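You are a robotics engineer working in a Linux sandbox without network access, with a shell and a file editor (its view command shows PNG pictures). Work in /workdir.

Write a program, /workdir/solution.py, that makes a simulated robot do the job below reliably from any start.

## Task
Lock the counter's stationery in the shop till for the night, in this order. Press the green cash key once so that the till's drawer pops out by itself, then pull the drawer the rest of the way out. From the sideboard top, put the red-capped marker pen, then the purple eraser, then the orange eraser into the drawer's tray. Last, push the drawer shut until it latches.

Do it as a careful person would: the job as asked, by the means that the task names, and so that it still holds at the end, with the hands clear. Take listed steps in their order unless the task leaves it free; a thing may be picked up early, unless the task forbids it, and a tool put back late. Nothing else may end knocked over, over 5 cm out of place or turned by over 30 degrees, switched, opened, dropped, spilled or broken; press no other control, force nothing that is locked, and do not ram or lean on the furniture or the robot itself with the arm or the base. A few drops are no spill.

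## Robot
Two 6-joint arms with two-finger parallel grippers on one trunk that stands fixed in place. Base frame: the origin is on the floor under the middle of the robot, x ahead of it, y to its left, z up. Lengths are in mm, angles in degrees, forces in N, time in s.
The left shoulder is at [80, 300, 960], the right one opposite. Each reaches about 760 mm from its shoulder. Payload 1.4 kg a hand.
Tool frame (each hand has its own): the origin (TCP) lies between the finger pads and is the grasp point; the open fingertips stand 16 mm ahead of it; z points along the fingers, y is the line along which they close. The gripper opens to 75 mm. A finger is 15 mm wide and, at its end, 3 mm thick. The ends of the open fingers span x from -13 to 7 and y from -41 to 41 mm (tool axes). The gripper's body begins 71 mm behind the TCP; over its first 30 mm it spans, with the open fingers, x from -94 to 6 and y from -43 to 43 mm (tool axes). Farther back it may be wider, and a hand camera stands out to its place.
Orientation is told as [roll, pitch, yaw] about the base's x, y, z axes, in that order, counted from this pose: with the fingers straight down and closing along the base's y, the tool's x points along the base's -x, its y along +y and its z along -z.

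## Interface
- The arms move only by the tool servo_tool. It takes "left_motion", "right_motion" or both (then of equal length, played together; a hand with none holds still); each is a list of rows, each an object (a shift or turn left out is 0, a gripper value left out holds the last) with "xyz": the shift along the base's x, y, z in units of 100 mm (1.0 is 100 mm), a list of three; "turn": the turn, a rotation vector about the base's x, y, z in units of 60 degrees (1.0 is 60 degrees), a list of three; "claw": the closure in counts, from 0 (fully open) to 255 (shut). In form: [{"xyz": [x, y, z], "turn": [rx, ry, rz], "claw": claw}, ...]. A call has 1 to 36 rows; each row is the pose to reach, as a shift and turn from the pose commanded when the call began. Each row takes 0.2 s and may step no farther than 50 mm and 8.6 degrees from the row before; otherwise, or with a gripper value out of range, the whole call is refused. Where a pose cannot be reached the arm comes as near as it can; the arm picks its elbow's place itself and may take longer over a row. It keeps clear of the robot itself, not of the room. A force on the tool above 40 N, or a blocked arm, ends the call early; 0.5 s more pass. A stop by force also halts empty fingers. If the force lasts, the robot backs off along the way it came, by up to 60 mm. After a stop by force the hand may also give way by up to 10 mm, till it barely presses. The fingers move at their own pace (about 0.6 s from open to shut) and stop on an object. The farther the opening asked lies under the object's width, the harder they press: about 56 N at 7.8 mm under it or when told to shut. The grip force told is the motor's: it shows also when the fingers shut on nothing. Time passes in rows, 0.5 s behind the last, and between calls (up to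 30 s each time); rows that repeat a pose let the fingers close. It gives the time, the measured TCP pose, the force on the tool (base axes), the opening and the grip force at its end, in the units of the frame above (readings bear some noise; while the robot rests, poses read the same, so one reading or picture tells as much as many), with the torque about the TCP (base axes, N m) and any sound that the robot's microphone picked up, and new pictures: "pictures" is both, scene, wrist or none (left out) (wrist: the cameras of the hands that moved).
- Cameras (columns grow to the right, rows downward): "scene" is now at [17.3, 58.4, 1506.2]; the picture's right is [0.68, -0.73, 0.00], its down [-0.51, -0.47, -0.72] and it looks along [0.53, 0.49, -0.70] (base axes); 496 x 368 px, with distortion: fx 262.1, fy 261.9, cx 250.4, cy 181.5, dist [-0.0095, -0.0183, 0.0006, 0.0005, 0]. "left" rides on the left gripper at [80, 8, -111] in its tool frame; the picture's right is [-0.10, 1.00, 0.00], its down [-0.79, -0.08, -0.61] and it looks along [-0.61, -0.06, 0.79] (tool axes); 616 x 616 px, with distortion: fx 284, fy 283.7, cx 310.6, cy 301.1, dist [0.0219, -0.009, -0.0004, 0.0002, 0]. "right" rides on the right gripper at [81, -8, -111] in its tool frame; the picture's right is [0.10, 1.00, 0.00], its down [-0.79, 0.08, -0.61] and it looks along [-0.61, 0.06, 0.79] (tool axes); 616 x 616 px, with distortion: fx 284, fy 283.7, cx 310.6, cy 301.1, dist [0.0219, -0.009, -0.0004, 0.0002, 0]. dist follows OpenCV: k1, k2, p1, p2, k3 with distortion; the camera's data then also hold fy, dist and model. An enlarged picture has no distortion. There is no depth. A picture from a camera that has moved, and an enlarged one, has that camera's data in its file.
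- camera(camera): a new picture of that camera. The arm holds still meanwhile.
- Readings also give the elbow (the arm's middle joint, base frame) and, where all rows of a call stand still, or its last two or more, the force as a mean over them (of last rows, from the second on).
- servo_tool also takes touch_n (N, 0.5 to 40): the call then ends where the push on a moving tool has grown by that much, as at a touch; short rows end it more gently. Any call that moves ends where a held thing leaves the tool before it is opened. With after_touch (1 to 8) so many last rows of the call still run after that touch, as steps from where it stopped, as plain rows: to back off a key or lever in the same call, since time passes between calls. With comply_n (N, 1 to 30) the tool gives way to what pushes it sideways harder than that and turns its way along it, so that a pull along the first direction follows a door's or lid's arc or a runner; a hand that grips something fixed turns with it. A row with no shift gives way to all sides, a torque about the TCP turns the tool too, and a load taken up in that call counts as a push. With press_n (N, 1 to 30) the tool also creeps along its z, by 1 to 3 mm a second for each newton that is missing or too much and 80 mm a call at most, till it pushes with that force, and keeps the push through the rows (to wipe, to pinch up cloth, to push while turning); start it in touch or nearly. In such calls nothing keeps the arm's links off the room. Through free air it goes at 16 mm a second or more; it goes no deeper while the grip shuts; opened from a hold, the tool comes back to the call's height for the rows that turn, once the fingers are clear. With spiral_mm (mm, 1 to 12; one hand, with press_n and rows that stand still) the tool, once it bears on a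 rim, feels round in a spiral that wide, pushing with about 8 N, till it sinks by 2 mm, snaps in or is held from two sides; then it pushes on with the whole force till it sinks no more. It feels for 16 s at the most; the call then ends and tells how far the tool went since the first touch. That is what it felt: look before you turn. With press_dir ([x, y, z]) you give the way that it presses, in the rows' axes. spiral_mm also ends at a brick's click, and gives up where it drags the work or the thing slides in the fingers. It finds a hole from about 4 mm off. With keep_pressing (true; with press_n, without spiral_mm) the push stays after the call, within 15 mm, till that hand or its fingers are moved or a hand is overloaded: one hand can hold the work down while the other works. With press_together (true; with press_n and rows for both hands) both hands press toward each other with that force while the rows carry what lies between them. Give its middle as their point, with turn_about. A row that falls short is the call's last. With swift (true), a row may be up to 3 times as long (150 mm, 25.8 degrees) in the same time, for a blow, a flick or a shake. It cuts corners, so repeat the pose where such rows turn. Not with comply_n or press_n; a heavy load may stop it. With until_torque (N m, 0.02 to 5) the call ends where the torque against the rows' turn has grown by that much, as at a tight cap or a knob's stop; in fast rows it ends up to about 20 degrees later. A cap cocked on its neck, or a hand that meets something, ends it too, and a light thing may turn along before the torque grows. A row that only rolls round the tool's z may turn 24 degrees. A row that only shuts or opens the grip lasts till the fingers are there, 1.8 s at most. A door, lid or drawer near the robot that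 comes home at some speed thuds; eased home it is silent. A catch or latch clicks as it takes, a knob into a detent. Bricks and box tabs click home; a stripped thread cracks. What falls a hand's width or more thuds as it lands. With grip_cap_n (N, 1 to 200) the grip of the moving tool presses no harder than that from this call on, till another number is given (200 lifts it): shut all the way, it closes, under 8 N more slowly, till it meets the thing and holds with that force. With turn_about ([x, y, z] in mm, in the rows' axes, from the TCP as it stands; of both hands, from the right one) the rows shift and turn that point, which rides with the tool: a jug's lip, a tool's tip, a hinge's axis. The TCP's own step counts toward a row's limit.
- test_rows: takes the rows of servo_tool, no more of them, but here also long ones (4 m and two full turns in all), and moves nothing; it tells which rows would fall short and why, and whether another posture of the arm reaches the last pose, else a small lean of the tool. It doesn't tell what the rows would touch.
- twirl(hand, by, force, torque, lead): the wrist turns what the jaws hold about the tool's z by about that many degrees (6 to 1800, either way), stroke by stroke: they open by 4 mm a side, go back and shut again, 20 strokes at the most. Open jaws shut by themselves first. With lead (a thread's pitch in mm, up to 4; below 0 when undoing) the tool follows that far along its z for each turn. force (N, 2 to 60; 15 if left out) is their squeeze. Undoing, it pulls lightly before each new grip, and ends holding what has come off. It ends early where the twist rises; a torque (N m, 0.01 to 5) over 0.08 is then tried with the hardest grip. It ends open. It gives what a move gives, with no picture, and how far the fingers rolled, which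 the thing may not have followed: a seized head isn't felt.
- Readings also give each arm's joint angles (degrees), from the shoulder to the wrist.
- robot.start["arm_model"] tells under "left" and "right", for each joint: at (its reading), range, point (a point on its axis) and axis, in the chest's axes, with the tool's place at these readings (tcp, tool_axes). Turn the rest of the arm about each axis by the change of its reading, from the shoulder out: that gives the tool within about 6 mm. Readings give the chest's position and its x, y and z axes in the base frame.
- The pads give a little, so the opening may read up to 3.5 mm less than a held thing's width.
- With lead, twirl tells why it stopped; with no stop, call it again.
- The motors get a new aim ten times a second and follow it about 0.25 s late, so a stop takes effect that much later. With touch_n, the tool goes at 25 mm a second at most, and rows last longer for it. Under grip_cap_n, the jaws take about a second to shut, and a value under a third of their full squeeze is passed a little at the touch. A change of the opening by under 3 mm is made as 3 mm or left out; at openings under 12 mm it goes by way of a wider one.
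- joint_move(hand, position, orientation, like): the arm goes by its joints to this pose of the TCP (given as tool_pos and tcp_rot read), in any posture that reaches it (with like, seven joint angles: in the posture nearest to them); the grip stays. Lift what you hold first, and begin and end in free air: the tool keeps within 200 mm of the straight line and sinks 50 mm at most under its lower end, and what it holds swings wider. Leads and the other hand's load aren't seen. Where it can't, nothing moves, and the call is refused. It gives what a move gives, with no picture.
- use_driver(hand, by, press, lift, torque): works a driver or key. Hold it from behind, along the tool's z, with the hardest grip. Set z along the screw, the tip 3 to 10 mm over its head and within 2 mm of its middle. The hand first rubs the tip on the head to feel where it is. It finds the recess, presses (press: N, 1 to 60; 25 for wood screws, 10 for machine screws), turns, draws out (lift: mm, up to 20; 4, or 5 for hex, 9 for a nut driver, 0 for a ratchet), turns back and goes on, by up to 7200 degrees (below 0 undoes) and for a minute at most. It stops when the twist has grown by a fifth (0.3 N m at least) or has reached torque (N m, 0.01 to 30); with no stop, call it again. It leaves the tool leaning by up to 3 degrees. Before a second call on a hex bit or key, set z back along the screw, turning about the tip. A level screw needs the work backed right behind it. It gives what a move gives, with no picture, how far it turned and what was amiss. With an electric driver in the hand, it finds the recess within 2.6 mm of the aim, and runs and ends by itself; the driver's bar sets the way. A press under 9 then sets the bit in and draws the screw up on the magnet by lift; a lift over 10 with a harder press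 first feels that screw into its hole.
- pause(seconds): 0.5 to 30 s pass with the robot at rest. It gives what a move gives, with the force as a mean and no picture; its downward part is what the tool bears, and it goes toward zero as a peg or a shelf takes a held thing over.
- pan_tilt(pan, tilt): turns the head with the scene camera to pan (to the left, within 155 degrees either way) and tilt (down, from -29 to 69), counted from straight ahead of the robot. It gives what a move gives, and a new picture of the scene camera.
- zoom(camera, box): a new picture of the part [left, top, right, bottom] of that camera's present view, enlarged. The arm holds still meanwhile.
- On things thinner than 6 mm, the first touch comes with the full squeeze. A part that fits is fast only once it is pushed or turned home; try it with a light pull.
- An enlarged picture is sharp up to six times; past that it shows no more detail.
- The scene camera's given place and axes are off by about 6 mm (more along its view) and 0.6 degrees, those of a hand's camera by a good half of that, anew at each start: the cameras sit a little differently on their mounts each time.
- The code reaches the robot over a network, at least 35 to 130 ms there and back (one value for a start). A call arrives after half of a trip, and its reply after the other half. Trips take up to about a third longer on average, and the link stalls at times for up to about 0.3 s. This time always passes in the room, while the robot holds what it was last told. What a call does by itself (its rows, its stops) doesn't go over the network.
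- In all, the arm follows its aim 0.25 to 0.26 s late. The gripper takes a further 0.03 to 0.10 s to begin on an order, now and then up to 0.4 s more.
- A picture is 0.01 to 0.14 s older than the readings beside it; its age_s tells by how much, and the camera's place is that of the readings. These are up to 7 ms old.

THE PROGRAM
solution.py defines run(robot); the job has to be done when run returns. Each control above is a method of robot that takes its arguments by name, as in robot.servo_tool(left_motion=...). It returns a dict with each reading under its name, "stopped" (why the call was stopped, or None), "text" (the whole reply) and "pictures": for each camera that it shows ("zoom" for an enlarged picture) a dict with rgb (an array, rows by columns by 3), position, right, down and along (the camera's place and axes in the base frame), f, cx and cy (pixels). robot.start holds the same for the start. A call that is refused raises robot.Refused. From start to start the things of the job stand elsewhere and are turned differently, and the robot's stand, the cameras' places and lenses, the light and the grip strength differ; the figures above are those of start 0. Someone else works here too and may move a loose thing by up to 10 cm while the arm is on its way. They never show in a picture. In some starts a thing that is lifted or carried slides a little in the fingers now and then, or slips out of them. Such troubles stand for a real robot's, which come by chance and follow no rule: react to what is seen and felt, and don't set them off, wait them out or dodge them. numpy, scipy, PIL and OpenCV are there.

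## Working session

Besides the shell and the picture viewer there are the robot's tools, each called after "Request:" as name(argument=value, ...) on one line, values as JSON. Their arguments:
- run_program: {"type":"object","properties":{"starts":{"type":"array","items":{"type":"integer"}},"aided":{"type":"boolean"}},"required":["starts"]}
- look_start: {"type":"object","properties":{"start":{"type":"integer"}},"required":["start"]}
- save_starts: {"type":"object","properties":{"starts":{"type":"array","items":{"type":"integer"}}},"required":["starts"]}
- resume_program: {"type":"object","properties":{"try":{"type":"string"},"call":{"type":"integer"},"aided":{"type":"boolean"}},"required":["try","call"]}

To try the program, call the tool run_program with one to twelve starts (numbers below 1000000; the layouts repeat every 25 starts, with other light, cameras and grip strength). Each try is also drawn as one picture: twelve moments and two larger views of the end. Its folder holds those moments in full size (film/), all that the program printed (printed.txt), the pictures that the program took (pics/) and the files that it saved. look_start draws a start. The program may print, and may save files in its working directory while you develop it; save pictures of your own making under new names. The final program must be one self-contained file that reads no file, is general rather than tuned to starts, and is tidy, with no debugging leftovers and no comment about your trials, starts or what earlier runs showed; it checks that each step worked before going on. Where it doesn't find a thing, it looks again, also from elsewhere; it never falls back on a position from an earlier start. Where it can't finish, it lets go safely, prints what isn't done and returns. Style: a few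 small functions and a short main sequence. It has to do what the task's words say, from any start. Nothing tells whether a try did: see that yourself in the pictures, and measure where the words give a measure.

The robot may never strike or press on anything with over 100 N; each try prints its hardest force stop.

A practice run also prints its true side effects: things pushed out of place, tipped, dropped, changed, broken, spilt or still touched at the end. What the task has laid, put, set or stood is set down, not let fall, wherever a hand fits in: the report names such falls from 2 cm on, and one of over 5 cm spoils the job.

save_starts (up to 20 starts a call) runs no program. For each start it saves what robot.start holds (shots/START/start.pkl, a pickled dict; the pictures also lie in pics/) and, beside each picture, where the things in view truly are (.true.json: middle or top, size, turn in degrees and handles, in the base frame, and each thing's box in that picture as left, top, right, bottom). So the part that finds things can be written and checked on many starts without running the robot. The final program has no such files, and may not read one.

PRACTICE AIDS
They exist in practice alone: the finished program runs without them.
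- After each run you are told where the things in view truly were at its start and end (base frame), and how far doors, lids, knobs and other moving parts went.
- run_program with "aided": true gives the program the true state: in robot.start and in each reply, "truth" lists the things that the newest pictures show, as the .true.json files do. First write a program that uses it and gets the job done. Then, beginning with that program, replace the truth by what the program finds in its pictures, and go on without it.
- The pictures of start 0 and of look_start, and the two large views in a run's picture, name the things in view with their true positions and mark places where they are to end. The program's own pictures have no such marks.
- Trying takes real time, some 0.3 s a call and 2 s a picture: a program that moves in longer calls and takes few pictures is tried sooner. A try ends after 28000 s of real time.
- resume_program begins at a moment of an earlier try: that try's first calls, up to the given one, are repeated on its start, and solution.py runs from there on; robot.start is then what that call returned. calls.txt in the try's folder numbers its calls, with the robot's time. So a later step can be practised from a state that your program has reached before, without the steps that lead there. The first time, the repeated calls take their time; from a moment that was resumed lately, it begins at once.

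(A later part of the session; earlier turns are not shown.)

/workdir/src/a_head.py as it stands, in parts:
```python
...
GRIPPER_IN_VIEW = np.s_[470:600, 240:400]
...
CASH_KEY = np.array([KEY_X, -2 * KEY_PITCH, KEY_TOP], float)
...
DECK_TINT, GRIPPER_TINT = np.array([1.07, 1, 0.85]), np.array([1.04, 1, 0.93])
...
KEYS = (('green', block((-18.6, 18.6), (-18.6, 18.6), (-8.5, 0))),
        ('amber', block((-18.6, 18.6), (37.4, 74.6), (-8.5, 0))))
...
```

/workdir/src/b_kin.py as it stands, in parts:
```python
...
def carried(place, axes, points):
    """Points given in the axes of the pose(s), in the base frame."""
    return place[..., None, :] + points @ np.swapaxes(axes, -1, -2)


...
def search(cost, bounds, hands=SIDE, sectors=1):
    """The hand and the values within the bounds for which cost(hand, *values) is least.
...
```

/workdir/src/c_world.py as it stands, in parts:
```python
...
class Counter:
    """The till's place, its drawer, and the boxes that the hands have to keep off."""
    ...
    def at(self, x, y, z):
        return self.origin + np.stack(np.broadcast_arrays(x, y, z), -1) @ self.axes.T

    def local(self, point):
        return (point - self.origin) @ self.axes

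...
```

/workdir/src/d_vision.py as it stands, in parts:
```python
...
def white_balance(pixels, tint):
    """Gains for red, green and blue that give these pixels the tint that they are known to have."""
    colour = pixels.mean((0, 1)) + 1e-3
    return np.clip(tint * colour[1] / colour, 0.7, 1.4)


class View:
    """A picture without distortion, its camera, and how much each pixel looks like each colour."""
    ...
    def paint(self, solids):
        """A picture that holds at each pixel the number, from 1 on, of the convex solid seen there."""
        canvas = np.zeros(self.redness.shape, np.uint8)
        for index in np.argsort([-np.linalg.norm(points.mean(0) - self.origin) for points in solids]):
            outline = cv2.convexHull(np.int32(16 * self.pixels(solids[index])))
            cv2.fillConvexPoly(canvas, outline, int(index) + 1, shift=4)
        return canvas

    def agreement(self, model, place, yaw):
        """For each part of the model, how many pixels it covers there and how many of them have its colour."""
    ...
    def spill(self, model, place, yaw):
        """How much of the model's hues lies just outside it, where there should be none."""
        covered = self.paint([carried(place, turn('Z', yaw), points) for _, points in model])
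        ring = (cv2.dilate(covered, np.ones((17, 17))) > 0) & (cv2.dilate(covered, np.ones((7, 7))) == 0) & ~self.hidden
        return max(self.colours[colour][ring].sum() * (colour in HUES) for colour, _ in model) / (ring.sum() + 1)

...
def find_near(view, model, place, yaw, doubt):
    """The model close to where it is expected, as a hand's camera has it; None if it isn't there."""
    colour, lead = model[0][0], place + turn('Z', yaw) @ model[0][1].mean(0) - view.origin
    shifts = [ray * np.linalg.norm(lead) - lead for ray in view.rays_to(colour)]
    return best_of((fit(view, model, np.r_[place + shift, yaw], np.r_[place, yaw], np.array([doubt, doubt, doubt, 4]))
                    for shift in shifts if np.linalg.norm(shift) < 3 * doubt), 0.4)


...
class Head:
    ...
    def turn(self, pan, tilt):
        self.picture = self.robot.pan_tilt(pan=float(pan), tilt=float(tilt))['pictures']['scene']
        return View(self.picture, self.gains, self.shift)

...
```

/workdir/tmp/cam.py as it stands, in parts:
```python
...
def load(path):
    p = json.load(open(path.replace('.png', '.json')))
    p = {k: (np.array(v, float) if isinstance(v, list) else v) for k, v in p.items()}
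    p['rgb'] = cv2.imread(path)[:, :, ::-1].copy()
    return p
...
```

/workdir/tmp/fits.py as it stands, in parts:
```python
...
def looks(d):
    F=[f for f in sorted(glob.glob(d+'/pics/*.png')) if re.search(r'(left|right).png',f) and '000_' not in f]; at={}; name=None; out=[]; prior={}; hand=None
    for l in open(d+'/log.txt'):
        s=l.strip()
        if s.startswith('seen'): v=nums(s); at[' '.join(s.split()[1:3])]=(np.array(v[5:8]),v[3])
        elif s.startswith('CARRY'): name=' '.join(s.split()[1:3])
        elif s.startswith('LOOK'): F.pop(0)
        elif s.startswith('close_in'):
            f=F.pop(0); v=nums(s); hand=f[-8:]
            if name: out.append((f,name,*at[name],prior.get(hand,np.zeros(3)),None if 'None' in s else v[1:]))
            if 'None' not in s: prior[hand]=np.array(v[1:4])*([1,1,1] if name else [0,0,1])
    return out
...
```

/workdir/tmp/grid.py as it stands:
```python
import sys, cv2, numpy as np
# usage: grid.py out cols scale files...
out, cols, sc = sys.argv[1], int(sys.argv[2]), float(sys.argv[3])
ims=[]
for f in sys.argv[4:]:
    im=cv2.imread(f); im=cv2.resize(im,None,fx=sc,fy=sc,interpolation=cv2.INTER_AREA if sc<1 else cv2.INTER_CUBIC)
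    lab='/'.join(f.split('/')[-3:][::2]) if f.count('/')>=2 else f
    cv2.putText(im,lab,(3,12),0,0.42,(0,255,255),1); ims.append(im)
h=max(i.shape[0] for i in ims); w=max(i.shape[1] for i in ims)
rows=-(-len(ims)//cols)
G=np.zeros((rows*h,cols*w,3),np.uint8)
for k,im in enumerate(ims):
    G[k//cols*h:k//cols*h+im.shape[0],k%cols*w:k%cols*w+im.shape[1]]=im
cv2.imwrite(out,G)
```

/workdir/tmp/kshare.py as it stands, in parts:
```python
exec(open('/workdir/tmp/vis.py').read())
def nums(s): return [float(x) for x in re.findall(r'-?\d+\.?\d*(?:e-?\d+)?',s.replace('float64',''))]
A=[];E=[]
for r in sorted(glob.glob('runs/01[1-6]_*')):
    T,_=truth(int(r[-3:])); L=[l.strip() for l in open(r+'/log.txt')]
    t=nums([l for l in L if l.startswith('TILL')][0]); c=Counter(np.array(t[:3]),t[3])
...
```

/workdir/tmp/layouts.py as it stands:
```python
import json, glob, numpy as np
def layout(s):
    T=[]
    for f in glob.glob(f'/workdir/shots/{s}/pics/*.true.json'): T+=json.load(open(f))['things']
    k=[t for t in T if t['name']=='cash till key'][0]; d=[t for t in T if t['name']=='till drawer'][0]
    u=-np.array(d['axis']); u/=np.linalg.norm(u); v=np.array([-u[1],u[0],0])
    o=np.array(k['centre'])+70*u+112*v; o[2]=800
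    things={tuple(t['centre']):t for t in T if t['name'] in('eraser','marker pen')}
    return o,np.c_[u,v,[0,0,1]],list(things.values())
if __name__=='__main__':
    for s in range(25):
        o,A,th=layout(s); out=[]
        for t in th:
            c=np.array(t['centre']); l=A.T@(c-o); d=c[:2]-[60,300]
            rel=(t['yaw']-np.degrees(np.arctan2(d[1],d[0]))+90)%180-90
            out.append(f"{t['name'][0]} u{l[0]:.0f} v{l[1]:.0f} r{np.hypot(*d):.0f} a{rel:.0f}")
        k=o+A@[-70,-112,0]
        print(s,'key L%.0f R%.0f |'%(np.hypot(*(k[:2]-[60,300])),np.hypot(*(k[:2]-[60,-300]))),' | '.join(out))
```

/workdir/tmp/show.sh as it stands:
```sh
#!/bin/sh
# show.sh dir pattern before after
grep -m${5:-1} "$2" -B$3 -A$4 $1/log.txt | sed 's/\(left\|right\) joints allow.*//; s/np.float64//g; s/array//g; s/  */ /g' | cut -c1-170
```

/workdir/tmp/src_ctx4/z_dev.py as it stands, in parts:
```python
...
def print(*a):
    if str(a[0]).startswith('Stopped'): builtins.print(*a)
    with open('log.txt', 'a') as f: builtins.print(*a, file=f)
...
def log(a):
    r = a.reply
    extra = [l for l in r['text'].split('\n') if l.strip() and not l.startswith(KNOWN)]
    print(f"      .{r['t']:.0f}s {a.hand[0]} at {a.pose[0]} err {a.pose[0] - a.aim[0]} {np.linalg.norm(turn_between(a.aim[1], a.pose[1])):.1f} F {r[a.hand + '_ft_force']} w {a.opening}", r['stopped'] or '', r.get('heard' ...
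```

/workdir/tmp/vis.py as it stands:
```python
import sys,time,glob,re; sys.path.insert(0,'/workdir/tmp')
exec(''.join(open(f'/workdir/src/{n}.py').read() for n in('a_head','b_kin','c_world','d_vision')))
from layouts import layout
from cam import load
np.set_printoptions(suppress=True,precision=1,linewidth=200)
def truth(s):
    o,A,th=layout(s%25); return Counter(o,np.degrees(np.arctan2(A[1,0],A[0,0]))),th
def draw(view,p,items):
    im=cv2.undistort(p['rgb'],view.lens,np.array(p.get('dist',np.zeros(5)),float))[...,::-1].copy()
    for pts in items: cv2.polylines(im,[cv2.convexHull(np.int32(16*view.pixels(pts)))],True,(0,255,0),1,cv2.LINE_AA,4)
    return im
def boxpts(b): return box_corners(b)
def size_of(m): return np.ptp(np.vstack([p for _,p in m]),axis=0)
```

Request:
run_program(starts=[353,9,501,505,511,472])

```text
start 353: the program ran to its end; ended at 355 s after 237 calls; force stops 0; side effects: none; picture: runs/018_start353/film.png
truly, at the start (base frame, mm): cash till key middle [737.0, 197.0, 934.0], slid to -0.0 (shut 0.0, open 4.0); till drawer middle [669.0, 287.0, 832.0], slid to 0.0 (shut 0.0, open 150.0); marker pen middle [456.0, 401.0, 809.0], turned 27.0 degrees; till coin tray top [627.0, 245.0, 816.0], turned -45.0 degrees; eraser middle [355.0, 423.0, 806.0], turned -48.0 degrees; eraser middle [576.0, 501.0, 806.0], turned 158.0 degrees; twenty pence till key middle [578.0, 355.0, 934.0], slid to -0.0 (shut 0.0, open 4.0); coin middle [368.0, 495.0, 801.0], turned -45.0 degrees; fifty pence till key middle [618.0, 315.0, 934.0], slid to -0.0 (shut 0.0, open 4.0); one pound fifty till key middle [658.0, 276.0, 934.0], slid to -0.0 (shut 0.0, open 4.0); clear till key middle [697.0, 236.0, 934.0], slid to -0.0 (shut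 0.0, open 4.0); shop till middle [707.0, 325.0, 902.0], turned -45.0 degrees; cash box lid middle [500.0, 670.0, 876.0], turned to -0.0 degrees (shut 0.0, open 105.0); cash box middle [502.0, 672.0, 826.0], turned -45.0 degrees; top sideboard drawer middle [334.0, 631.0, 630.0], slid to 0.0 (shut 0.0, open 308.0); shop till cord middle [781.0, 526.0, 818.0]
truly, at the end (base frame, mm): cash till key middle [737.0, 197.0, 934.0], slid to -0.0 (shut 0.0, open 4.0); till drawer middle [669.0, 287.0, 832.0], slid to -0.0 (shut 0.0, open 150.0); marker pen middle [570.0, 268.0, 824.0], turned -51.0 degrees; till coin tray top [627.0, 245.0, 816.0], turned -45.0 degrees; eraser middle [619.0, 286.0, 822.0], turned -45.0 degrees
truly, parts that move: cash till key slides from 0 (shut) to 4 (open) mm: -0 at the start, -0 to 4 on the way, -0 at the end; till drawer slides from 0 (shut) to 150 (open) mm: 0 at the start, 0 to 150 on the way, -0 at the end; twenty pence till key slides from 0 (shut) to 4 (open) mm: -0 at the start, -0 to -0 on the way, -0 at the end; fifty pence till key slides from 0 (shut) to 4 (open) mm: -0 at the start, -0 to -0 on the way, -0 at the end; one pound fifty till key slides from 0 (shut) to 4 (open) mm: -0 at the start, -0 to -0 on the way, -0 at the end; clear till key slides from 0 (shut) to 4 (open) mm: -0 at the start, -0 to -0 on the way, -0 at the end; cash box lid turns from 0 (shut) to 105 (open) degrees: -0 at the start, -0 to -0 on the way, -0 at the end; top sideboard drawer slides from 0 (shut) to 308 (open) mm: 0 at the start, 0 to 0 on the way, 0 at the end

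start 9: the program ran to its end; ended at 295 s after 185 calls; force stops 0; side effects: none; picture: runs/018_start9/film.png
truly, at the start (base frame, mm): cash till key middle [660.0, -282.0, 934.0], slid to -0.0 (shut 0.0, open 4.0); till drawer middle [676.0, -170.0, 832.0], slid to 0.0 (shut 0.0, open 150.0); marker pen middle [597.0, 139.0, 809.0], turned 167.0 degrees; eraser middle [698.0, 137.0, 806.0], turned 108.0 degrees; eraser middle [635.0, 68.0, 806.0], turned 123.0 degrees; coin middle [610.0, 190.0, 801.0], turned -90.0 degrees; clear till key middle [660.0, -226.0, 934.0], slid to -0.0 (shut 0.0, open 4.0); one pound fifty till key middle [660.0, -170.0, 934.0], slid to -0.0 (shut 0.0, open 4.0); fifty pence till key middle [660.0, -114.0, 934.0], slid to -0.0 (shut 0.0, open 4.0); twenty pence till key middle [660.0, -58.0, 934.0], slid to -0.0 (shut 0.0, open 4.0); top sideboard drawer middle [682.0, 310.0, 630.0], slid to 0.0 (shut 0.0, open 308.0); shop till middle [730.0, -170.0, 902.0], turned -90.0 degrees; bag of carded red buttons middle [570.0, -675.0, 765.0], turned -86.0 degrees; cash box lid middle [828.0, 220.0, 876.0], turned to -0.0 degrees (shut 0.0, open 105.0); floral cotton square middle [722.0, 587.0, 801.0], its own corners [[572.0, 742.0, 801.0], [568.0, 460.0, 803.0], [854.0, 444.0, 801.0], [860.0, 727.0, 803.0]], 100% lying open; cash box middle [830.0, 220.0, 826.0], turned -90.0 degrees
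truly, at the end (base frame, mm): cash till key middle [660.0, -282.0, 934.0], slid to -0.0 (shut 0.0, open 4.0); till drawer middle [676.0, -170.0, 832.0], slid to -0.0 (shut 0.0, open 150.0); marker pen middle [607.0, -102.0, 826.0], turned 88.0 degrees; till coin tray top [617.0, -170.0, 816.0], turned -90.0 degrees; eraser middle [646.0, -77.0, 822.0], turned 96.0 degrees
truly, parts that move: cash till key slides from 0 (shut) to 4 (open) mm: -0 at the start, -0 to 4 on the way, -0 at the end; till drawer slides from 0 (shut) to 150 (open) mm: 0 at the start, 0 to 150 on the way, -0 at the end; clear till key slides from 0 (shut) to 4 (open) mm: -0 at the start, -0 to -0 on the way, -0 at the end; one pound fifty till key slides from 0 (shut) to 4 (open) mm: -0 at the start, -0 to -0 on the way, -0 at the end; fifty pence till key slides from 0 (shut) to 4 (open) mm: -0 at the start, -0 to -0 on the way, -0 at the end; twenty pence till key slides from 0 (shut) to 4 (open) mm: -0 at the start, -0 to -0 on the way, -0 at the end; top sideboard drawer slides from 0 (shut) to 308 (open) mm: 0 at the start, 0 to 0 on the way, 0 at the end; cash box lid turns from 0 (shut) to 105 (open) degrees: -0 at the start, -0 to -0 on the way, -0 at the end

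start 501: the program ran to its end; ended at 185 s after 121 calls; force stops 0; side effects: stock eraser on the floor; stock eraser was dropped, not set down; eraser was let fall 79 cm into its place; picture: runs/018_start501/film.png
truly, at the start (base frame, mm): cash till key middle [737.0, 197.0, 934.0], slid to -0.0 (shut 0.0, open 4.0); till drawer middle [669.0, 287.0, 832.0], slid to 0.0 (shut 0.0, open 150.0); marker pen middle [470.0, 463.0, 809.0], turned 137.0 degrees; till coin tray top [627.0, 245.0, 816.0], turned -45.0 degrees; eraser middle [421.0, 371.0, 806.0], turned 174.0 degrees; eraser middle [556.0, 482.0, 806.0], turned -166.0 degrees; twenty pence till key middle [578.0, 355.0, 934.0], slid to -0.0 (shut 0.0, open 4.0); coin middle [368.0, 495.0, 801.0], turned -45.0 degrees; fifty pence till key middle [618.0, 315.0, 934.0], slid to -0.0 (shut 0.0, open 4.0); one pound fifty till key middle [658.0, 276.0, 934.0], slid to -0.0 (shut 0.0, open 4.0); clear till key middle [697.0, 236.0, 934.0], slid to -0.0 (shut 0.0, open 4.0); shop till middle [707.0, 325.0, 902.0], turned -45.0 degrees; cash box lid middle [500.0, 670.0, 876.0], turned to -0.0 degrees (shut 0.0, open 105.0); cash box middle [502.0, 672.0, 826.0], turned -45.0 degrees; top sideboard drawer middle [334.0, 631.0, 630.0], slid to 0.0 (shut 0.0, open 308.0); shop till cord middle [781.0, 526.0, 818.0]
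truly, at the end (base frame, mm): cash till key middle [737.0, 197.0, 934.0], slid to -0.0 (shut 0.0, open 4.0); till drawer middle [567.0, 185.0, 832.0], slid to 143.7 (shut 0.0, open 150.0); marker pen middle [500.0, 142.0, 825.0], turned 125.0 degrees; till coin tray top [526.0, 144.0, 816.0], turned -45.0 degrees; eraser middle [556.0, 482.0, 806.0], turned -166.0 degrees
truly, parts that move: cash till key slides from 0 (shut) to 4 (open) mm: -0 at the start, -0 to 3.6 on the way, -0 at the end; till drawer slides from 0 (shut) to 150 (open) mm: 0 at the start, 0 to 150 on the way, 143.7 at the end; twenty pence till key slides from 0 (shut) to 4 (open) mm: -0 at the start, -0 to -0 on the way, -0 at the end; fifty pence till key slides from 0 (shut) to 4 (open) mm: -0 at the start, -0 to -0 on the way, -0 at the end; one pound fifty till key slides from 0 (shut) to 4 (open) mm: -0 at the start, -0 to -0 on the way, -0 at the end; clear till key slides from 0 (shut) to 4 (open) mm: -0 at the start, -0 to -0 on the way, -0 at the end; cash box lid turns from 0 (shut) to 105 (open) degrees: -0 at the start, -0 to -0 on the way, -0 at the end; top sideboard drawer slides from 0 (shut) to 308 (open) mm: 0 at the start, 0 to 0 on the way, 0 at the end
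Stopped: the purple eraser is nowhere to be seen. Not done: fill tray, shut drawer.

start 505: the program ran to its end; ended at 303 s after 189 calls; force stops 0; side effects: none; picture: runs/018_start505/film.png
truly, at the start (base frame, mm): cash till key middle [710.0, -232.0, 934.0], slid to -0.0 (shut 0.0, open 4.0); till drawer middle [726.0, -120.0, 832.0], slid to 0.0 (shut 0.0, open 150.0); marker pen middle [687.0, 274.0, 810.0], turned 37.0 degrees; eraser middle [629.0, 85.0, 806.0], turned 164.0 degrees; eraser middle [734.0, 160.0, 806.0], turned 3.0 degrees; clear till key middle [710.0, -176.0, 934.0], slid to -0.0 (shut 0.0, open 4.0); one pound fifty till key middle [710.0, -120.0, 934.0], slid to -0.0 (shut 0.0, open 4.0); fifty pence till key middle [710.0, -64.0, 934.0], slid to -0.0 (shut 0.0, open 4.0); cash box key middle [789.0, 269.0, 836.0], turned to 0.0 degrees (shut 0.0, open 90.0); bag of carded red buttons middle [620.0, -625.0, 765.0], turned -86.0 degrees; top sideboard drawer middle [732.0, 360.0, 630.0], slid to 0.0 (shut 0.0, open 308.0); twenty pence till key middle [710.0, -8.0, 934.0], slid to -0.0 (shut 0.0, open 4.0)
truly, at the end (base frame, mm): cash till key middle [710.0, -232.0, 934.0], slid to -0.0 (shut 0.0, open 4.0); till drawer middle [726.0, -120.0, 832.0], slid to -0.0 (shut 0.0, open 150.0); marker pen middle [658.0, -75.0, 824.0], turned -94.0 degrees; eraser middle [701.0, -72.0, 822.0], turned -84.0 degrees
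truly, parts that move: cash till key slides from 0 (shut) to 4 (open) mm: -0 at the start, -0 to 4 on the way, -0 at the end; till drawer slides from 0 (shut) to 150 (open) mm: 0 at the start, 0 to 150 on the way, -0 at the end; clear till key slides from 0 (shut) to 4 (open) mm: -0 at the start, -0 to -0 on the way, -0 at the end; one pound fifty till key slides from 0 (shut) to 4 (open) mm: -0 at the start, -0 to -0 on the way, -0 at the end; fifty pence till key slides from 0 (shut) to 4 (open) mm: -0 at the start, -0 to -0 on the way, -0 at the end; cash box key turns from 0 (shut) to 90 (open) degrees: 0 at the start, 0 to 0 on the way, 0 at the end; top sideboard drawer slides from 0 (shut) to 308 (open) mm: 0 at the start, 0 to 0 on the way, 0 at the end; twenty pence till key slides from 0 (shut) to 4 (open) mm: -0 at the start, -0 to -0 on the way, -0 at the end

start 511: the program ran to its end; ended at 264 s after 191 calls; force stops 0; side effects: none; picture: runs/018_start511/film.png
truly, at the start (base frame, mm): cash till key middle [737.0, 126.0, 934.0], slid to -0.0 (shut 0.0, open 4.0); till drawer middle [669.0, 216.0, 832.0], slid to 0.0 (shut 0.0, open 150.0); marker pen middle [389.0, 397.0, 809.0], turned 62.0 degrees; eraser middle [465.0, 369.0, 806.0], turned -76.0 degrees; eraser middle [504.0, 436.0, 806.0], turned -58.0 degrees; coin middle [368.0, 424.0, 801.0], turned -45.0 degrees; twenty pence till key middle [578.0, 284.0, 934.0], slid to -0.0 (shut 0.0, open 4.0); fifty pence till key middle [618.0, 245.0, 934.0], slid to -0.0 (shut 0.0, open 4.0); one pound fifty till key middle [658.0, 205.0, 934.0], slid to -0.0 (shut 0.0, open 4.0); cash box lid middle [500.0, 599.0, 876.0], turned to -0.0 degrees (shut 0.0, open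 105.0); cash box middle [502.0, 601.0, 826.0], turned -45.0 degrees; clear till key middle [697.0, 165.0, 934.0], slid to -0.0 (shut 0.0, open 4.0); shop till middle [707.0, 255.0, 902.0], turned -45.0 degrees; top sideboard drawer middle [334.0, 560.0, 630.0], slid to 0.0 (shut 0.0, open 308.0); shop till plug middle [670.0, 600.0, 1000.0], turned -45.0 degrees; shop till cord middle [781.0, 456.0, 818.0]
truly, at the end (base frame, mm): cash till key middle [737.0, 126.0, 934.0], slid to -0.0 (shut 0.0, open 4.0); till drawer middle [669.0, 216.0, 832.0], slid to -0.0 (shut 0.0, open 150.0); marker pen middle [572.0, 190.0, 824.0], turned -50.0 degrees; eraser middle [609.0, 209.0, 822.0], turned -47.0 degrees; floral cotton square middle [166.0, 785.0, 801.0], its own corners [[-49.0, 788.0, 801.0], [147.0, 585.0, 803.0], [360.0, 777.0, 801.0], [165.0, 980.0, 803.0]], 100% lying open
truly, parts that move: cash till key slides from 0 (shut) to 4 (open) mm: -0 at the start, -0 to 2.2 on the way, -0 at the end; till drawer slides from 0 (shut) to 150 (open) mm: 0 at the start, 0 to 150 on the way, -0 at the end; twenty pence till key slides from 0 (shut) to 4 (open) mm: -0 at the start, -0 to -0 on the way, -0 at the end; fifty pence till key slides from 0 (shut) to 4 (open) mm: -0 at the start, -0 to -0 on the way, -0 at the end; one pound fifty till key slides from 0 (shut) to 4 (open) mm: -0 at the start, -0 to -0 on the way, -0 at the end; cash box lid turns from 0 (shut) to 105 (open) degrees: -0 at the start, -0 to -0 on the way, -0 at the end; clear till key slides from 0 (shut) to 4 (open) mm: -0 at the start, -0 to -0 on the way, -0 at the end; top sideboard drawer slides from 0 (shut) to 308 (open) mm: 0 at the start, 0 to 0 on the way, 0 at the end

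start 472: the program ran to its end; ended at 300 s after 192 calls; force stops 0; side effects: none; picture: runs/018_start472/film.png
truly, at the start (base frame, mm): cash till key middle [808.0, 126.0, 934.0], slid to -0.0 (shut 0.0, open 4.0); till drawer middle [739.0, 216.0, 832.0], slid to 0.0 (shut 0.0, open 150.0); marker pen middle [457.0, 459.0, 809.0], turned -81.0 degrees; till coin tray top [698.0, 175.0, 816.0], turned -45.0 degrees; eraser middle [450.0, 337.0, 806.0], turned 116.0 degrees; eraser middle [533.0, 293.0, 806.0], turned 40.0 degrees; coin middle [438.0, 424.0, 801.0], turned -45.0 degrees; twenty pence till key middle [649.0, 284.0, 934.0], slid to -0.0 (shut 0.0, open 4.0); cash box key middle [509.0, 536.0, 836.0], turned to 0.0 degrees (shut 0.0, open 90.0); fifty pence till key middle [689.0, 245.0, 934.0], slid to -0.0 (shut 0.0, open 4.0); cash box lid middle [571.0, 599.0, 876.0], turned to -0.0 degrees (shut 0.0, open 105.0); one pound fifty till key middle [728.0, 205.0, 934.0], slid to -0.0 (shut 0.0, open 4.0); cash box middle [573.0, 601.0, 826.0], turned -45.0 degrees; top sideboard drawer middle [404.0, 560.0, 630.0], slid to 0.0 (shut 0.0, open 308.0); clear till key middle [768.0, 165.0, 934.0], slid to -0.0 (shut 0.0, open 4.0); shop till middle [778.0, 255.0, 902.0], turned -45.0 degrees
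truly, at the end (base frame, mm): cash till key middle [808.0, 126.0, 934.0], slid to -0.0 (shut 0.0, open 4.0); till drawer middle [739.0, 216.0, 832.0], slid to -0.0 (shut 0.0, open 150.0); marker pen middle [658.0, 198.0, 826.0], turned -52.0 degrees; till coin tray top [698.0, 175.0, 816.0], turned -45.0 degrees; eraser middle [687.0, 215.0, 822.0], turned 129.0 degrees
truly, parts that move: cash till key slides from 0 (shut) to 4 (open) mm: -0 at the start, -0 to 1.7 on the way, -0 at the end; till drawer slides from 0 (shut) to 150 (open) mm: 0 at the start, 0 to 150 on the way, -0 at the end; twenty pence till key slides from 0 (shut) to 4 (open) mm: -0 at the start, -0 to -0 on the way, -0 at the end; cash box key turns from 0 (shut) to 90 (open) degrees: 0 at the start, 0 to 0 on the way, 0 at the end; fifty pence till key slides from 0 (shut) to 4 (open) mm: -0 at the start, -0 to -0 on the way, -0 at the end; cash box lid turns from 0 (shut) to 105 (open) degrees: -0 at the start, -0 to -0 on the way, -0 at the end; one pound fifty till key slides from 0 (shut) to 4 (open) mm: -0 at the start, -0 to -0 on the way, -0 at the end; top sideboard drawer slides from 0 (shut) to 308 (open) mm: 0 at the start, 0 to 0 on the way, 0 at the end
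```

```bash
cd /workdir; python3 tmp/summ.py runs/018_* | cut -c1-200; tmp/show.sh runs/018_start501 "CARRY purple" 3 32 | cut -c1-200; ls runs/018_start501/pics | grep png | tail -n +14 | tr '\n' ' '
```

```text
018_start353 D0 355s key c1.2 e(10,-6,14)s0.5 | c1.3 e(0,1,12)s1.0 pr4T D103 PULL w16 D150
 mar l c1.5 h28>-53 t35>35 e(-5,9,8)s0.9 t1 w15 L-1 D146 d(-2,10)z25 s0.6
 pur l c1.5 h-48>-40 t30>30 e(-5,13,-6)s0.6 t7 w21 L12 D144 d(13,4)z22 s0.9
 ora l c10.6 h-34>-47 t32>20 det9.3 e(6,11,5)s0.8 t16 w0 <<196s left hand out of reach, approached as far as the arm can: ro>> D144 d(274,197)z6 s0.9
 ora l c12.7 h-34>-47 t32>20 det9.8 e(2,13,9)s0.8 t2 w21 <<242s stopped in row 12 (left hand): the held thing left the tool;>> D144 d(246,236)z6 s0.9
 ora l c2.9 h48>-46 t44>27 e(-4,11,8)s0.8 t2 w21 <<272s stopped in row 5 (left hand): the held thing left the tool; >> D144 d(235,253)z6 s0.9
 ora l c3.9 h16>-47 t47>29 e(-5,13,10)s0.8 t-0 w21 L-0 D144 d(11,11)z22 s0.9
 PUSH 9T D0
018_start472 D0 299s key c8.1 e(11,9,-11)s0.7 | c16.0 e(10,4,-12)s0.7 pr8T D102 PULL w16 D150
 mar l c1.4 h98>-52 t33>33 NONE85 D150 d(196,324)z9 s0.9
 mar l c2.3 h-76>-54 t28>32 e(-16,-9,-10)s0.8 t9 w15 L2 D150 d(3,-9)z25 s0.8
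 pur l c3.0 h-63>-46 t42>48 e(-14,-14,-11)s0.6 t8 w21 L7 D150 d(4,-7)z22 s0.9
 ora l c5.4 h-49>38 t45>42 det4.9 e(-11,-8,-13)s0.8 t6 w61 L7 D147 d(4,-13)z22 s0.9
 PUSH 14T D0
018_start501 D1 184s key c1.2 e(-2,-10,-4)s0.4 pr12T D104 PULL w16 D151
 mar l c1.3 h-43>-52 t14>15 e(-2,5,3)s0.9 t-2 w16 L-1 D145 d(1,0)z25 s0.7
 pur l c1.5 h-6>-42 t31>31 e(-2,-2,5)s0.9 t-2 w21 <<149s stopped in row 5 (left hand): the held thing left the tool; >> <<150s thud>> D145 LOOK LOOK LOOK LOOK LOOK LOOK
Stopped: the purple eraser is nowhere to be seen. Not done: fill tray, shut drawer.
018_start505 D-1 303s key c0.9 e(-10,12,15)s0.9 | c0.9 e(-3,2,14)s0.9 pr-1T D102 PULL w16 D149
 mar l c2.7 h36>-92 t45>47 e(6,-6,13)s0.9 t-5 w16 L1 D149 d(2,-4)z25 s0.8
 pur l c6.9 h-14>-21 t40>48 det8.6 e(2,-10,10)s0.8 t1 w21 L10 D149 d(-0,1)z22 s0.9
 ora l c7.5 h2>-87 t50>36 det7.9 e(3,-7,13)s0.9 t-3 w21 L3 D144 d(15,1)z22 s0.9
 PUSH 2T D-1
018_start511 D0 264s key c1.5 e(-11,2,9)s1.0 | c1.4 e(-3,1,9)s1.0 pr-2T D103 PULL w16 D151
 mar l c1.3 h62>-52 t14>14 e(2,-1,6)s0.9 t-6 w16 L-3 D145 d(-5,11)z25 s0.6
 pur l c1.2 h-76>-42 t28>33 e(4,-9,1)s0.6 t-2 w21 L3 D145 d(1,5)z22 s0.9
 ora l c3.4 h35>44 t45>34 e(1,-2,7)s0.9 t-4 w62 tr!0.2 L-1 D143 d(2,4)z22 s0.9
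 PUSH -1T D0
018_start9 D0 294s key c0.7 e(8,7,-2)s0.9 | c0.7 e(3,3,-2)s0.9 pr5T D102 PULL w16 D149
 mar l c2.2 h-14>-93 t44>46 e(8,-8,1)s0.9 t2 w16 L1 D143 d(8,18)z25 s0.8
 pur l c7.6 h-60>-29 t49>47 det8.3 e(6,-18,-0)s0.7 t8 w21 L8 D143 d(-6,2)z22 s0.9
 ora l c5.3 h-56>-91 t46>30 det4.9 e(4,-16,0)s0.8 t4 w21 L1 D138 d(13,8)z22 s0.9
 PUSH 6T D0
 seen marker pen [-278.8 17.3 25. ] -55 0.72 base [493.5 141.4 825. ]
 seen purple eraser [-172.5 237.3 6. ] -185 0.95 base [414.7 372.6 806. ]
 seen orange eraser [ 3.5 221.4 6. ] -165 0.88 base [551.2 484.9 806. ]
CARRY purple eraser Plan(cost=(1.510338394202371), hand='left', values=([ -5.9, 30.6, -6.3, -0. , 36. , -247.1, -73.2, -41.5, 30.6, 2.8]))
 looks 2 [0. 0. 0.]
 travel (0, 0) 0.0
 .136s l at [396. 378.3 901. ] err [-0.2 0.5 -1.3] 0.7 F [2.8, 2.9, -0.6] w 58.8 
 .137s l at [394.7 381.6 901.1] err [ 0.8 -1.1 -4.5] 0.6 F [1.7, -0.9, -1.4] w 58.8 
 close_in 85 (([-1.1, -1.5, 6.8]), (1.4), (0.92))
 .138s l at [403.8 372.7 869.6] err [ 2.2 -1.7 5. ] 0.5 F [-3.0, 0.6, 1.1] w 58.8 
 close_in 40 (([-1.7, -2.5, 5.4]), (1.5), (0.86))
 .139s l at [403.6 372.5 868. ] err [ 2.6 -0.9 4.8] 0.5 F [0.4, 0.1, 1.3] w 58.8 
 .140s l at [408. 372.5 840.4] err [1.1 0.9 4.7] 0.6 F [-3.2, -0.4, 2.3] w 58.8 
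 .141s l at [407.2 371.9 836.3] err [1. 0.8 4.6] 0.6 F [-0.4, 0.1, 2.4] w 58.8 
 .142s l at [407.3 372.1 832. ] err [1.3 1.1 4.3] 0.5 F [0.0, 0.7, 1.8] w 58.8 
 .143s l at [407.9 372.2 828.4] err [2.2 1.5 4.7] 0.6 F [0.0, 0.6, 4.5] w 58.8 
 .144s l at [406.6 371.2 823.7] err [1.5 0.9 4. ] 0.5 F [0.7, 1.8, 2.8] w 58.8 
 .145s l at [406.9 371.3 822.5] err [1.6 0.7 6.8] 0.6 F [-1.9, 0.0, 5.2] w 58.4 
 .145s l at [407. 371.3 822.2] err [ 1.7 0.7 10.5] 0.6 F [-3.0, 0.1, 8.6] w 58.4 
 .146s l at [407.1 371.6 822. ] err [ 1.8 1. 14.3] 0.6 F [-4.4, 0.2, 11.9] w 58.4 
 .148s l at [412.6 377. 820.6] err [ 7.3 6.4 12.9] 2.2 F [-1.1, -0.7, 6.7] w 21.0 
 touched -1.7138996550004322 [ 5.7 5.4 -3.1] width 21.0
 .149s l at [396.8 372.6 867.7] err [0. 0. 0.] 0.0 F [0.4, -0.8, -1.7] w 0.0 stopped in row 5 (left hand): the held thing left the tool; the commanded pose is now the mea
 .150s l at [389.7 372.7 902. ] err [-1.4 -1.6 -5.3] 0.7 F [-0.4, -1.8, -2.8] w 0.0 thud 
 travel (0, 0) 0.0
 .154s l at [-143.5 561.5 1046.2] err [ 1.3 -0.6 2.7] 0.4 F [2.9, -3.6, -4.2] w 0.0 
SURVEY drawer 145.0
 seen marker pen [-278.9 17.3 25. ] -55 0.72 base [493.4 141.3 825. ]
 seen orange eraser [ 3.5 221.4 6. ] -165 0.87 base [551.3 484.8 806. ]
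LOOK purple eraser Plan(cost=(5.96833852200677e-07), hand='left', values=([ 94.2, -10. , 260. ]))
 travel (0, 4) 0.0
 .160s l at [470.3 290. 969.7] err [-1.3 1.7 3. ] 0.6 F [-7.8, -1.3, -3.2] w 74.5 
 .161s l at [472.6 245.5 941.6] err [0.8 1.3 6.2] 0.9 F [-7.3, -1.5, -0.8] w 74.5 
LOOK purple eraser Plan(cost=(1.2937309731499549), hand='left', values=([-21.8, 24. , 262.3]))
 travel (0, 0) 0.0
 .165s l at [532.8 109.7 952.4] err [-2.5 0.9 4.6] 0.5 F [-7.9, 3.7, -3.4] w 74.5 
062_zoom.png 067_left.png 069_left.png 102_zoom.png 103_zoom.png 107_left.png 109_left.png 125_zoom.png 126_zoom.png 129_left.png 132_left.png 134_left.png 136_left.png 139_left.png 141_left.png 
```

```bash
cd /workdir && cat > tmp/slips.py <<'E'
exec(open('/workdir/tmp/vis.py').read())
def nums(s): return [float(x) for x in re.findall(r'-?\d+\.?\d*(?:e-?\d+)?',s.replace('float64',''))]
n=0
for r in sorted(glob.glob('runs/0*_*')):
    try: L=[l.strip() for l in open(r+'/log.txt')]
    except: continue
    T,_=truth(int(r.split('start')[1])); n+=1
    for i,l in enumerate(L):
        if l.startswith('touched'): g=np.array(nums(L[i-1])[1:4]); t0=nums(L[i-1])[0]
        if l.startswith('CARRY'): name=l.split()[1]
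        if 'left the tool' in l and l.startswith('.'):
            p=np.array(nums(l)[1:4]); after=[x for x in L[i:] if x.startswith('seen '+name)][:1]
            print(r[5:],name,'grip',T.local(g).round(),'slip',T.local(p).round(),l.split('stopped in')[1][:7],'->',after and nums(after[0])[:3])
print(n)
E
python3 tmp/slips.py; python3 tmp/grid.py tmp/g.png 4 0.5 $(ls runs/018_start501/pics/*_left.png | sed -n 2,3p) $(ls runs/018_start353/pics/*_left.png | sed -n 2,3p); grep -m2 close_in runs/018_start501/log.txt runs/018_start353/log.txt | cut -c1-140
```

```text
011_start303 orange grip [ 39. 227.  26.] slip [ 33. 232.  63.]  row 5  -> [33.7, 226.8, 6.0]
014_start321 orange grip [-20. 253.  23.] slip [-40. 255.  56.]  row 5  -> [-44.4, 249.9, 6.0]
014_start322 marker grip [-59. 396.  16.] slip [-66. 389.  56.]  row 5  -> [-41.2, 418.7, 9.0]
016_start447 purple grip [-165.  284.   13.] slip [-158.  291.  180.]  row 4  -> [-179.2, 276.8, 6.0]
018_start353 orange grip [ 42. 245.  32.] slip [-111.  275.  126.]  row 12 -> [3.2, 259.2, 6.0]
018_start353 orange grip [  1. 264.  27.] slip [-17. 267.  64.]  row 5  -> [-8.5, 276.7, 6.0]
018_start501 purple grip [-172.  245.   21.] slip [-186.  253.   68.]  row 5  -> []
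72
runs/018_start501/log.txt:   close_in 85 (array([ -1. , -10.7,  -2.6]), np.float64(1.8), np.float64(0.49))
runs/018_start501/log.txt:   close_in 40 (array([-2.2, -9.6, -3.7]), np.float64(1.6), np.float64(0.42))
runs/018_start353/log.txt:   close_in 85 (array([11.1, -4.4, 13.2]), np.float64(0.2), np.float64(0.49))
runs/018_start353/log.txt:   close_in 40 (array([ 9.5, -6.4, 14.1]), np.float64(1.3), np.float64(0.49))
```

View /workdir/tmp/g.png

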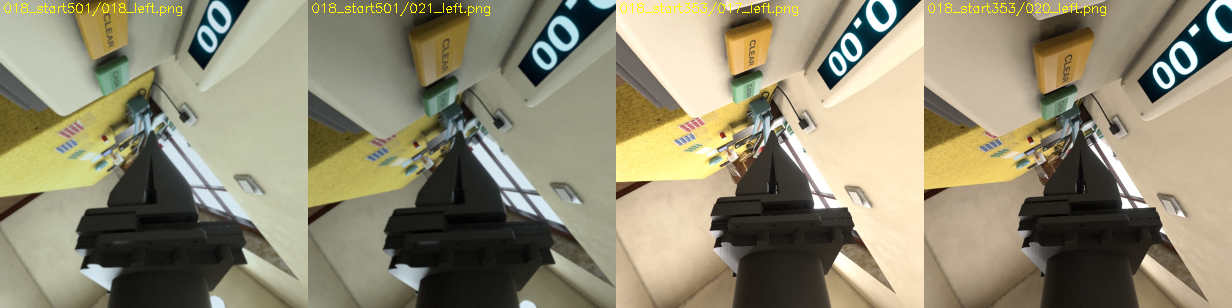

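```bash
cd /workdir && cat > tmp/ktest.py <<'E'
exec(open('/workdir/tmp/vis.py').read())
np.set_printoptions(precision=2)
def nums(s): return [float(x) for x in re.findall(r'-?\d+\.?\d*(?:e-?\d+)?',s.replace('float64',''))]
rows=[]
for r in sorted(glob.glob('runs/01[3-9]_*')):
    L=[l.strip() for l in open(r+'/log.txt')]; t=nums([l for l in L if l.startswith('TILL')][0]); c=Counter(np.array(t[:3]),t[3])
    e=[nums(l) for l in L if l.startswith('close_in')][:2]
    F=[f for f in sorted(glob.glob(r+'/pics/*.png')) if re.search(r'(left|right).png',f) and '000_' not in f][:2]
    G=white_balance(load(f'{r}/pics/000_{F[0].split("_")[-1]}')['rgb'][GRIPPER_IN_VIEW],GRIPPER_TINT)
    for f,v in zip(F,e):
        w=View(load(f),G); s=find_near(w,KEYS,c.at(*CASH_KEY)+v[1:4],c.yaw,6)
        if not s: print(r,'NONE'); continue
        cov,ag=w.agreement(KEYS,s.place,s.yaw); m=w.paint([carried(s.place,turn('Z',s.yaw),p) for _,p in KEYS]); H=cv2.cvtColor(w.rgb,cv2.COLOR_RGB2HSV)
        rows.append([int(r.split('start')[1]),v[5],s.share,*(ag/cov),w.spill(KEYS,s.place,s.yaw),*np.median(H[m==1],0),*np.median(H[m==2],0)])
rows=np.array(rows); print(rows[np.argsort(rows[:,2])[:8]]); print(np.percentile(rows,[0,10,50,90,100],axis=0))
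E
python3 tmp/ktest.py
```

```text
[[501.     0.42   0.42   0.44   0.8    0.02  99.98   0.29   0.31  37.86   0.66   0.55]
 [310.     0.47   0.48   0.52   0.7    0.04 131.18   0.22   0.57  38.53   0.64   0.69]
 [353.     0.49   0.48   0.56   0.73   0.08 111.4    0.26   0.46  38.12   0.63   0.63]
 [353.     0.49   0.49   0.56   0.75   0.07 122.36   0.25   0.63  39.11   0.63   0.84]
 [501.     0.49   0.49   0.52   0.83   0.03 118.29   0.24   0.5   38.63   0.64   0.71]
 [310.     0.56   0.6    0.74   0.79   0.14 130.04   0.27   0.84  43.58   0.62   0.99]
 [343.     0.71   0.73   0.97   0.73   0.   121.58   0.35   0.48  40.95   0.71   0.66]
 [397.     0.75   0.73   0.86   0.93   0.13 127.63   0.28   0.62  39.29   0.64   0.69]]
[[  9.     0.42   0.42   0.44   0.7    0.    99.98   0.22   0.31  37.86   0.62   0.4 ]
 [312.     0.71   0.73   0.75   0.83   0.   116.28   0.29   0.44  38.7    0.66   0.53]
 [339.     0.91   0.93   0.96   0.95   0.   122.74   0.33   0.54  40.76   0.73   0.71]
 [472.     0.97   0.97   0.99   0.98   0.06 127.19   0.34   0.69  42.46   0.76   0.9 ]
 [511.     0.99   0.99   0.99   0.99   0.14 131.31   0.36   0.84  47.06   0.78   0.99]]
```

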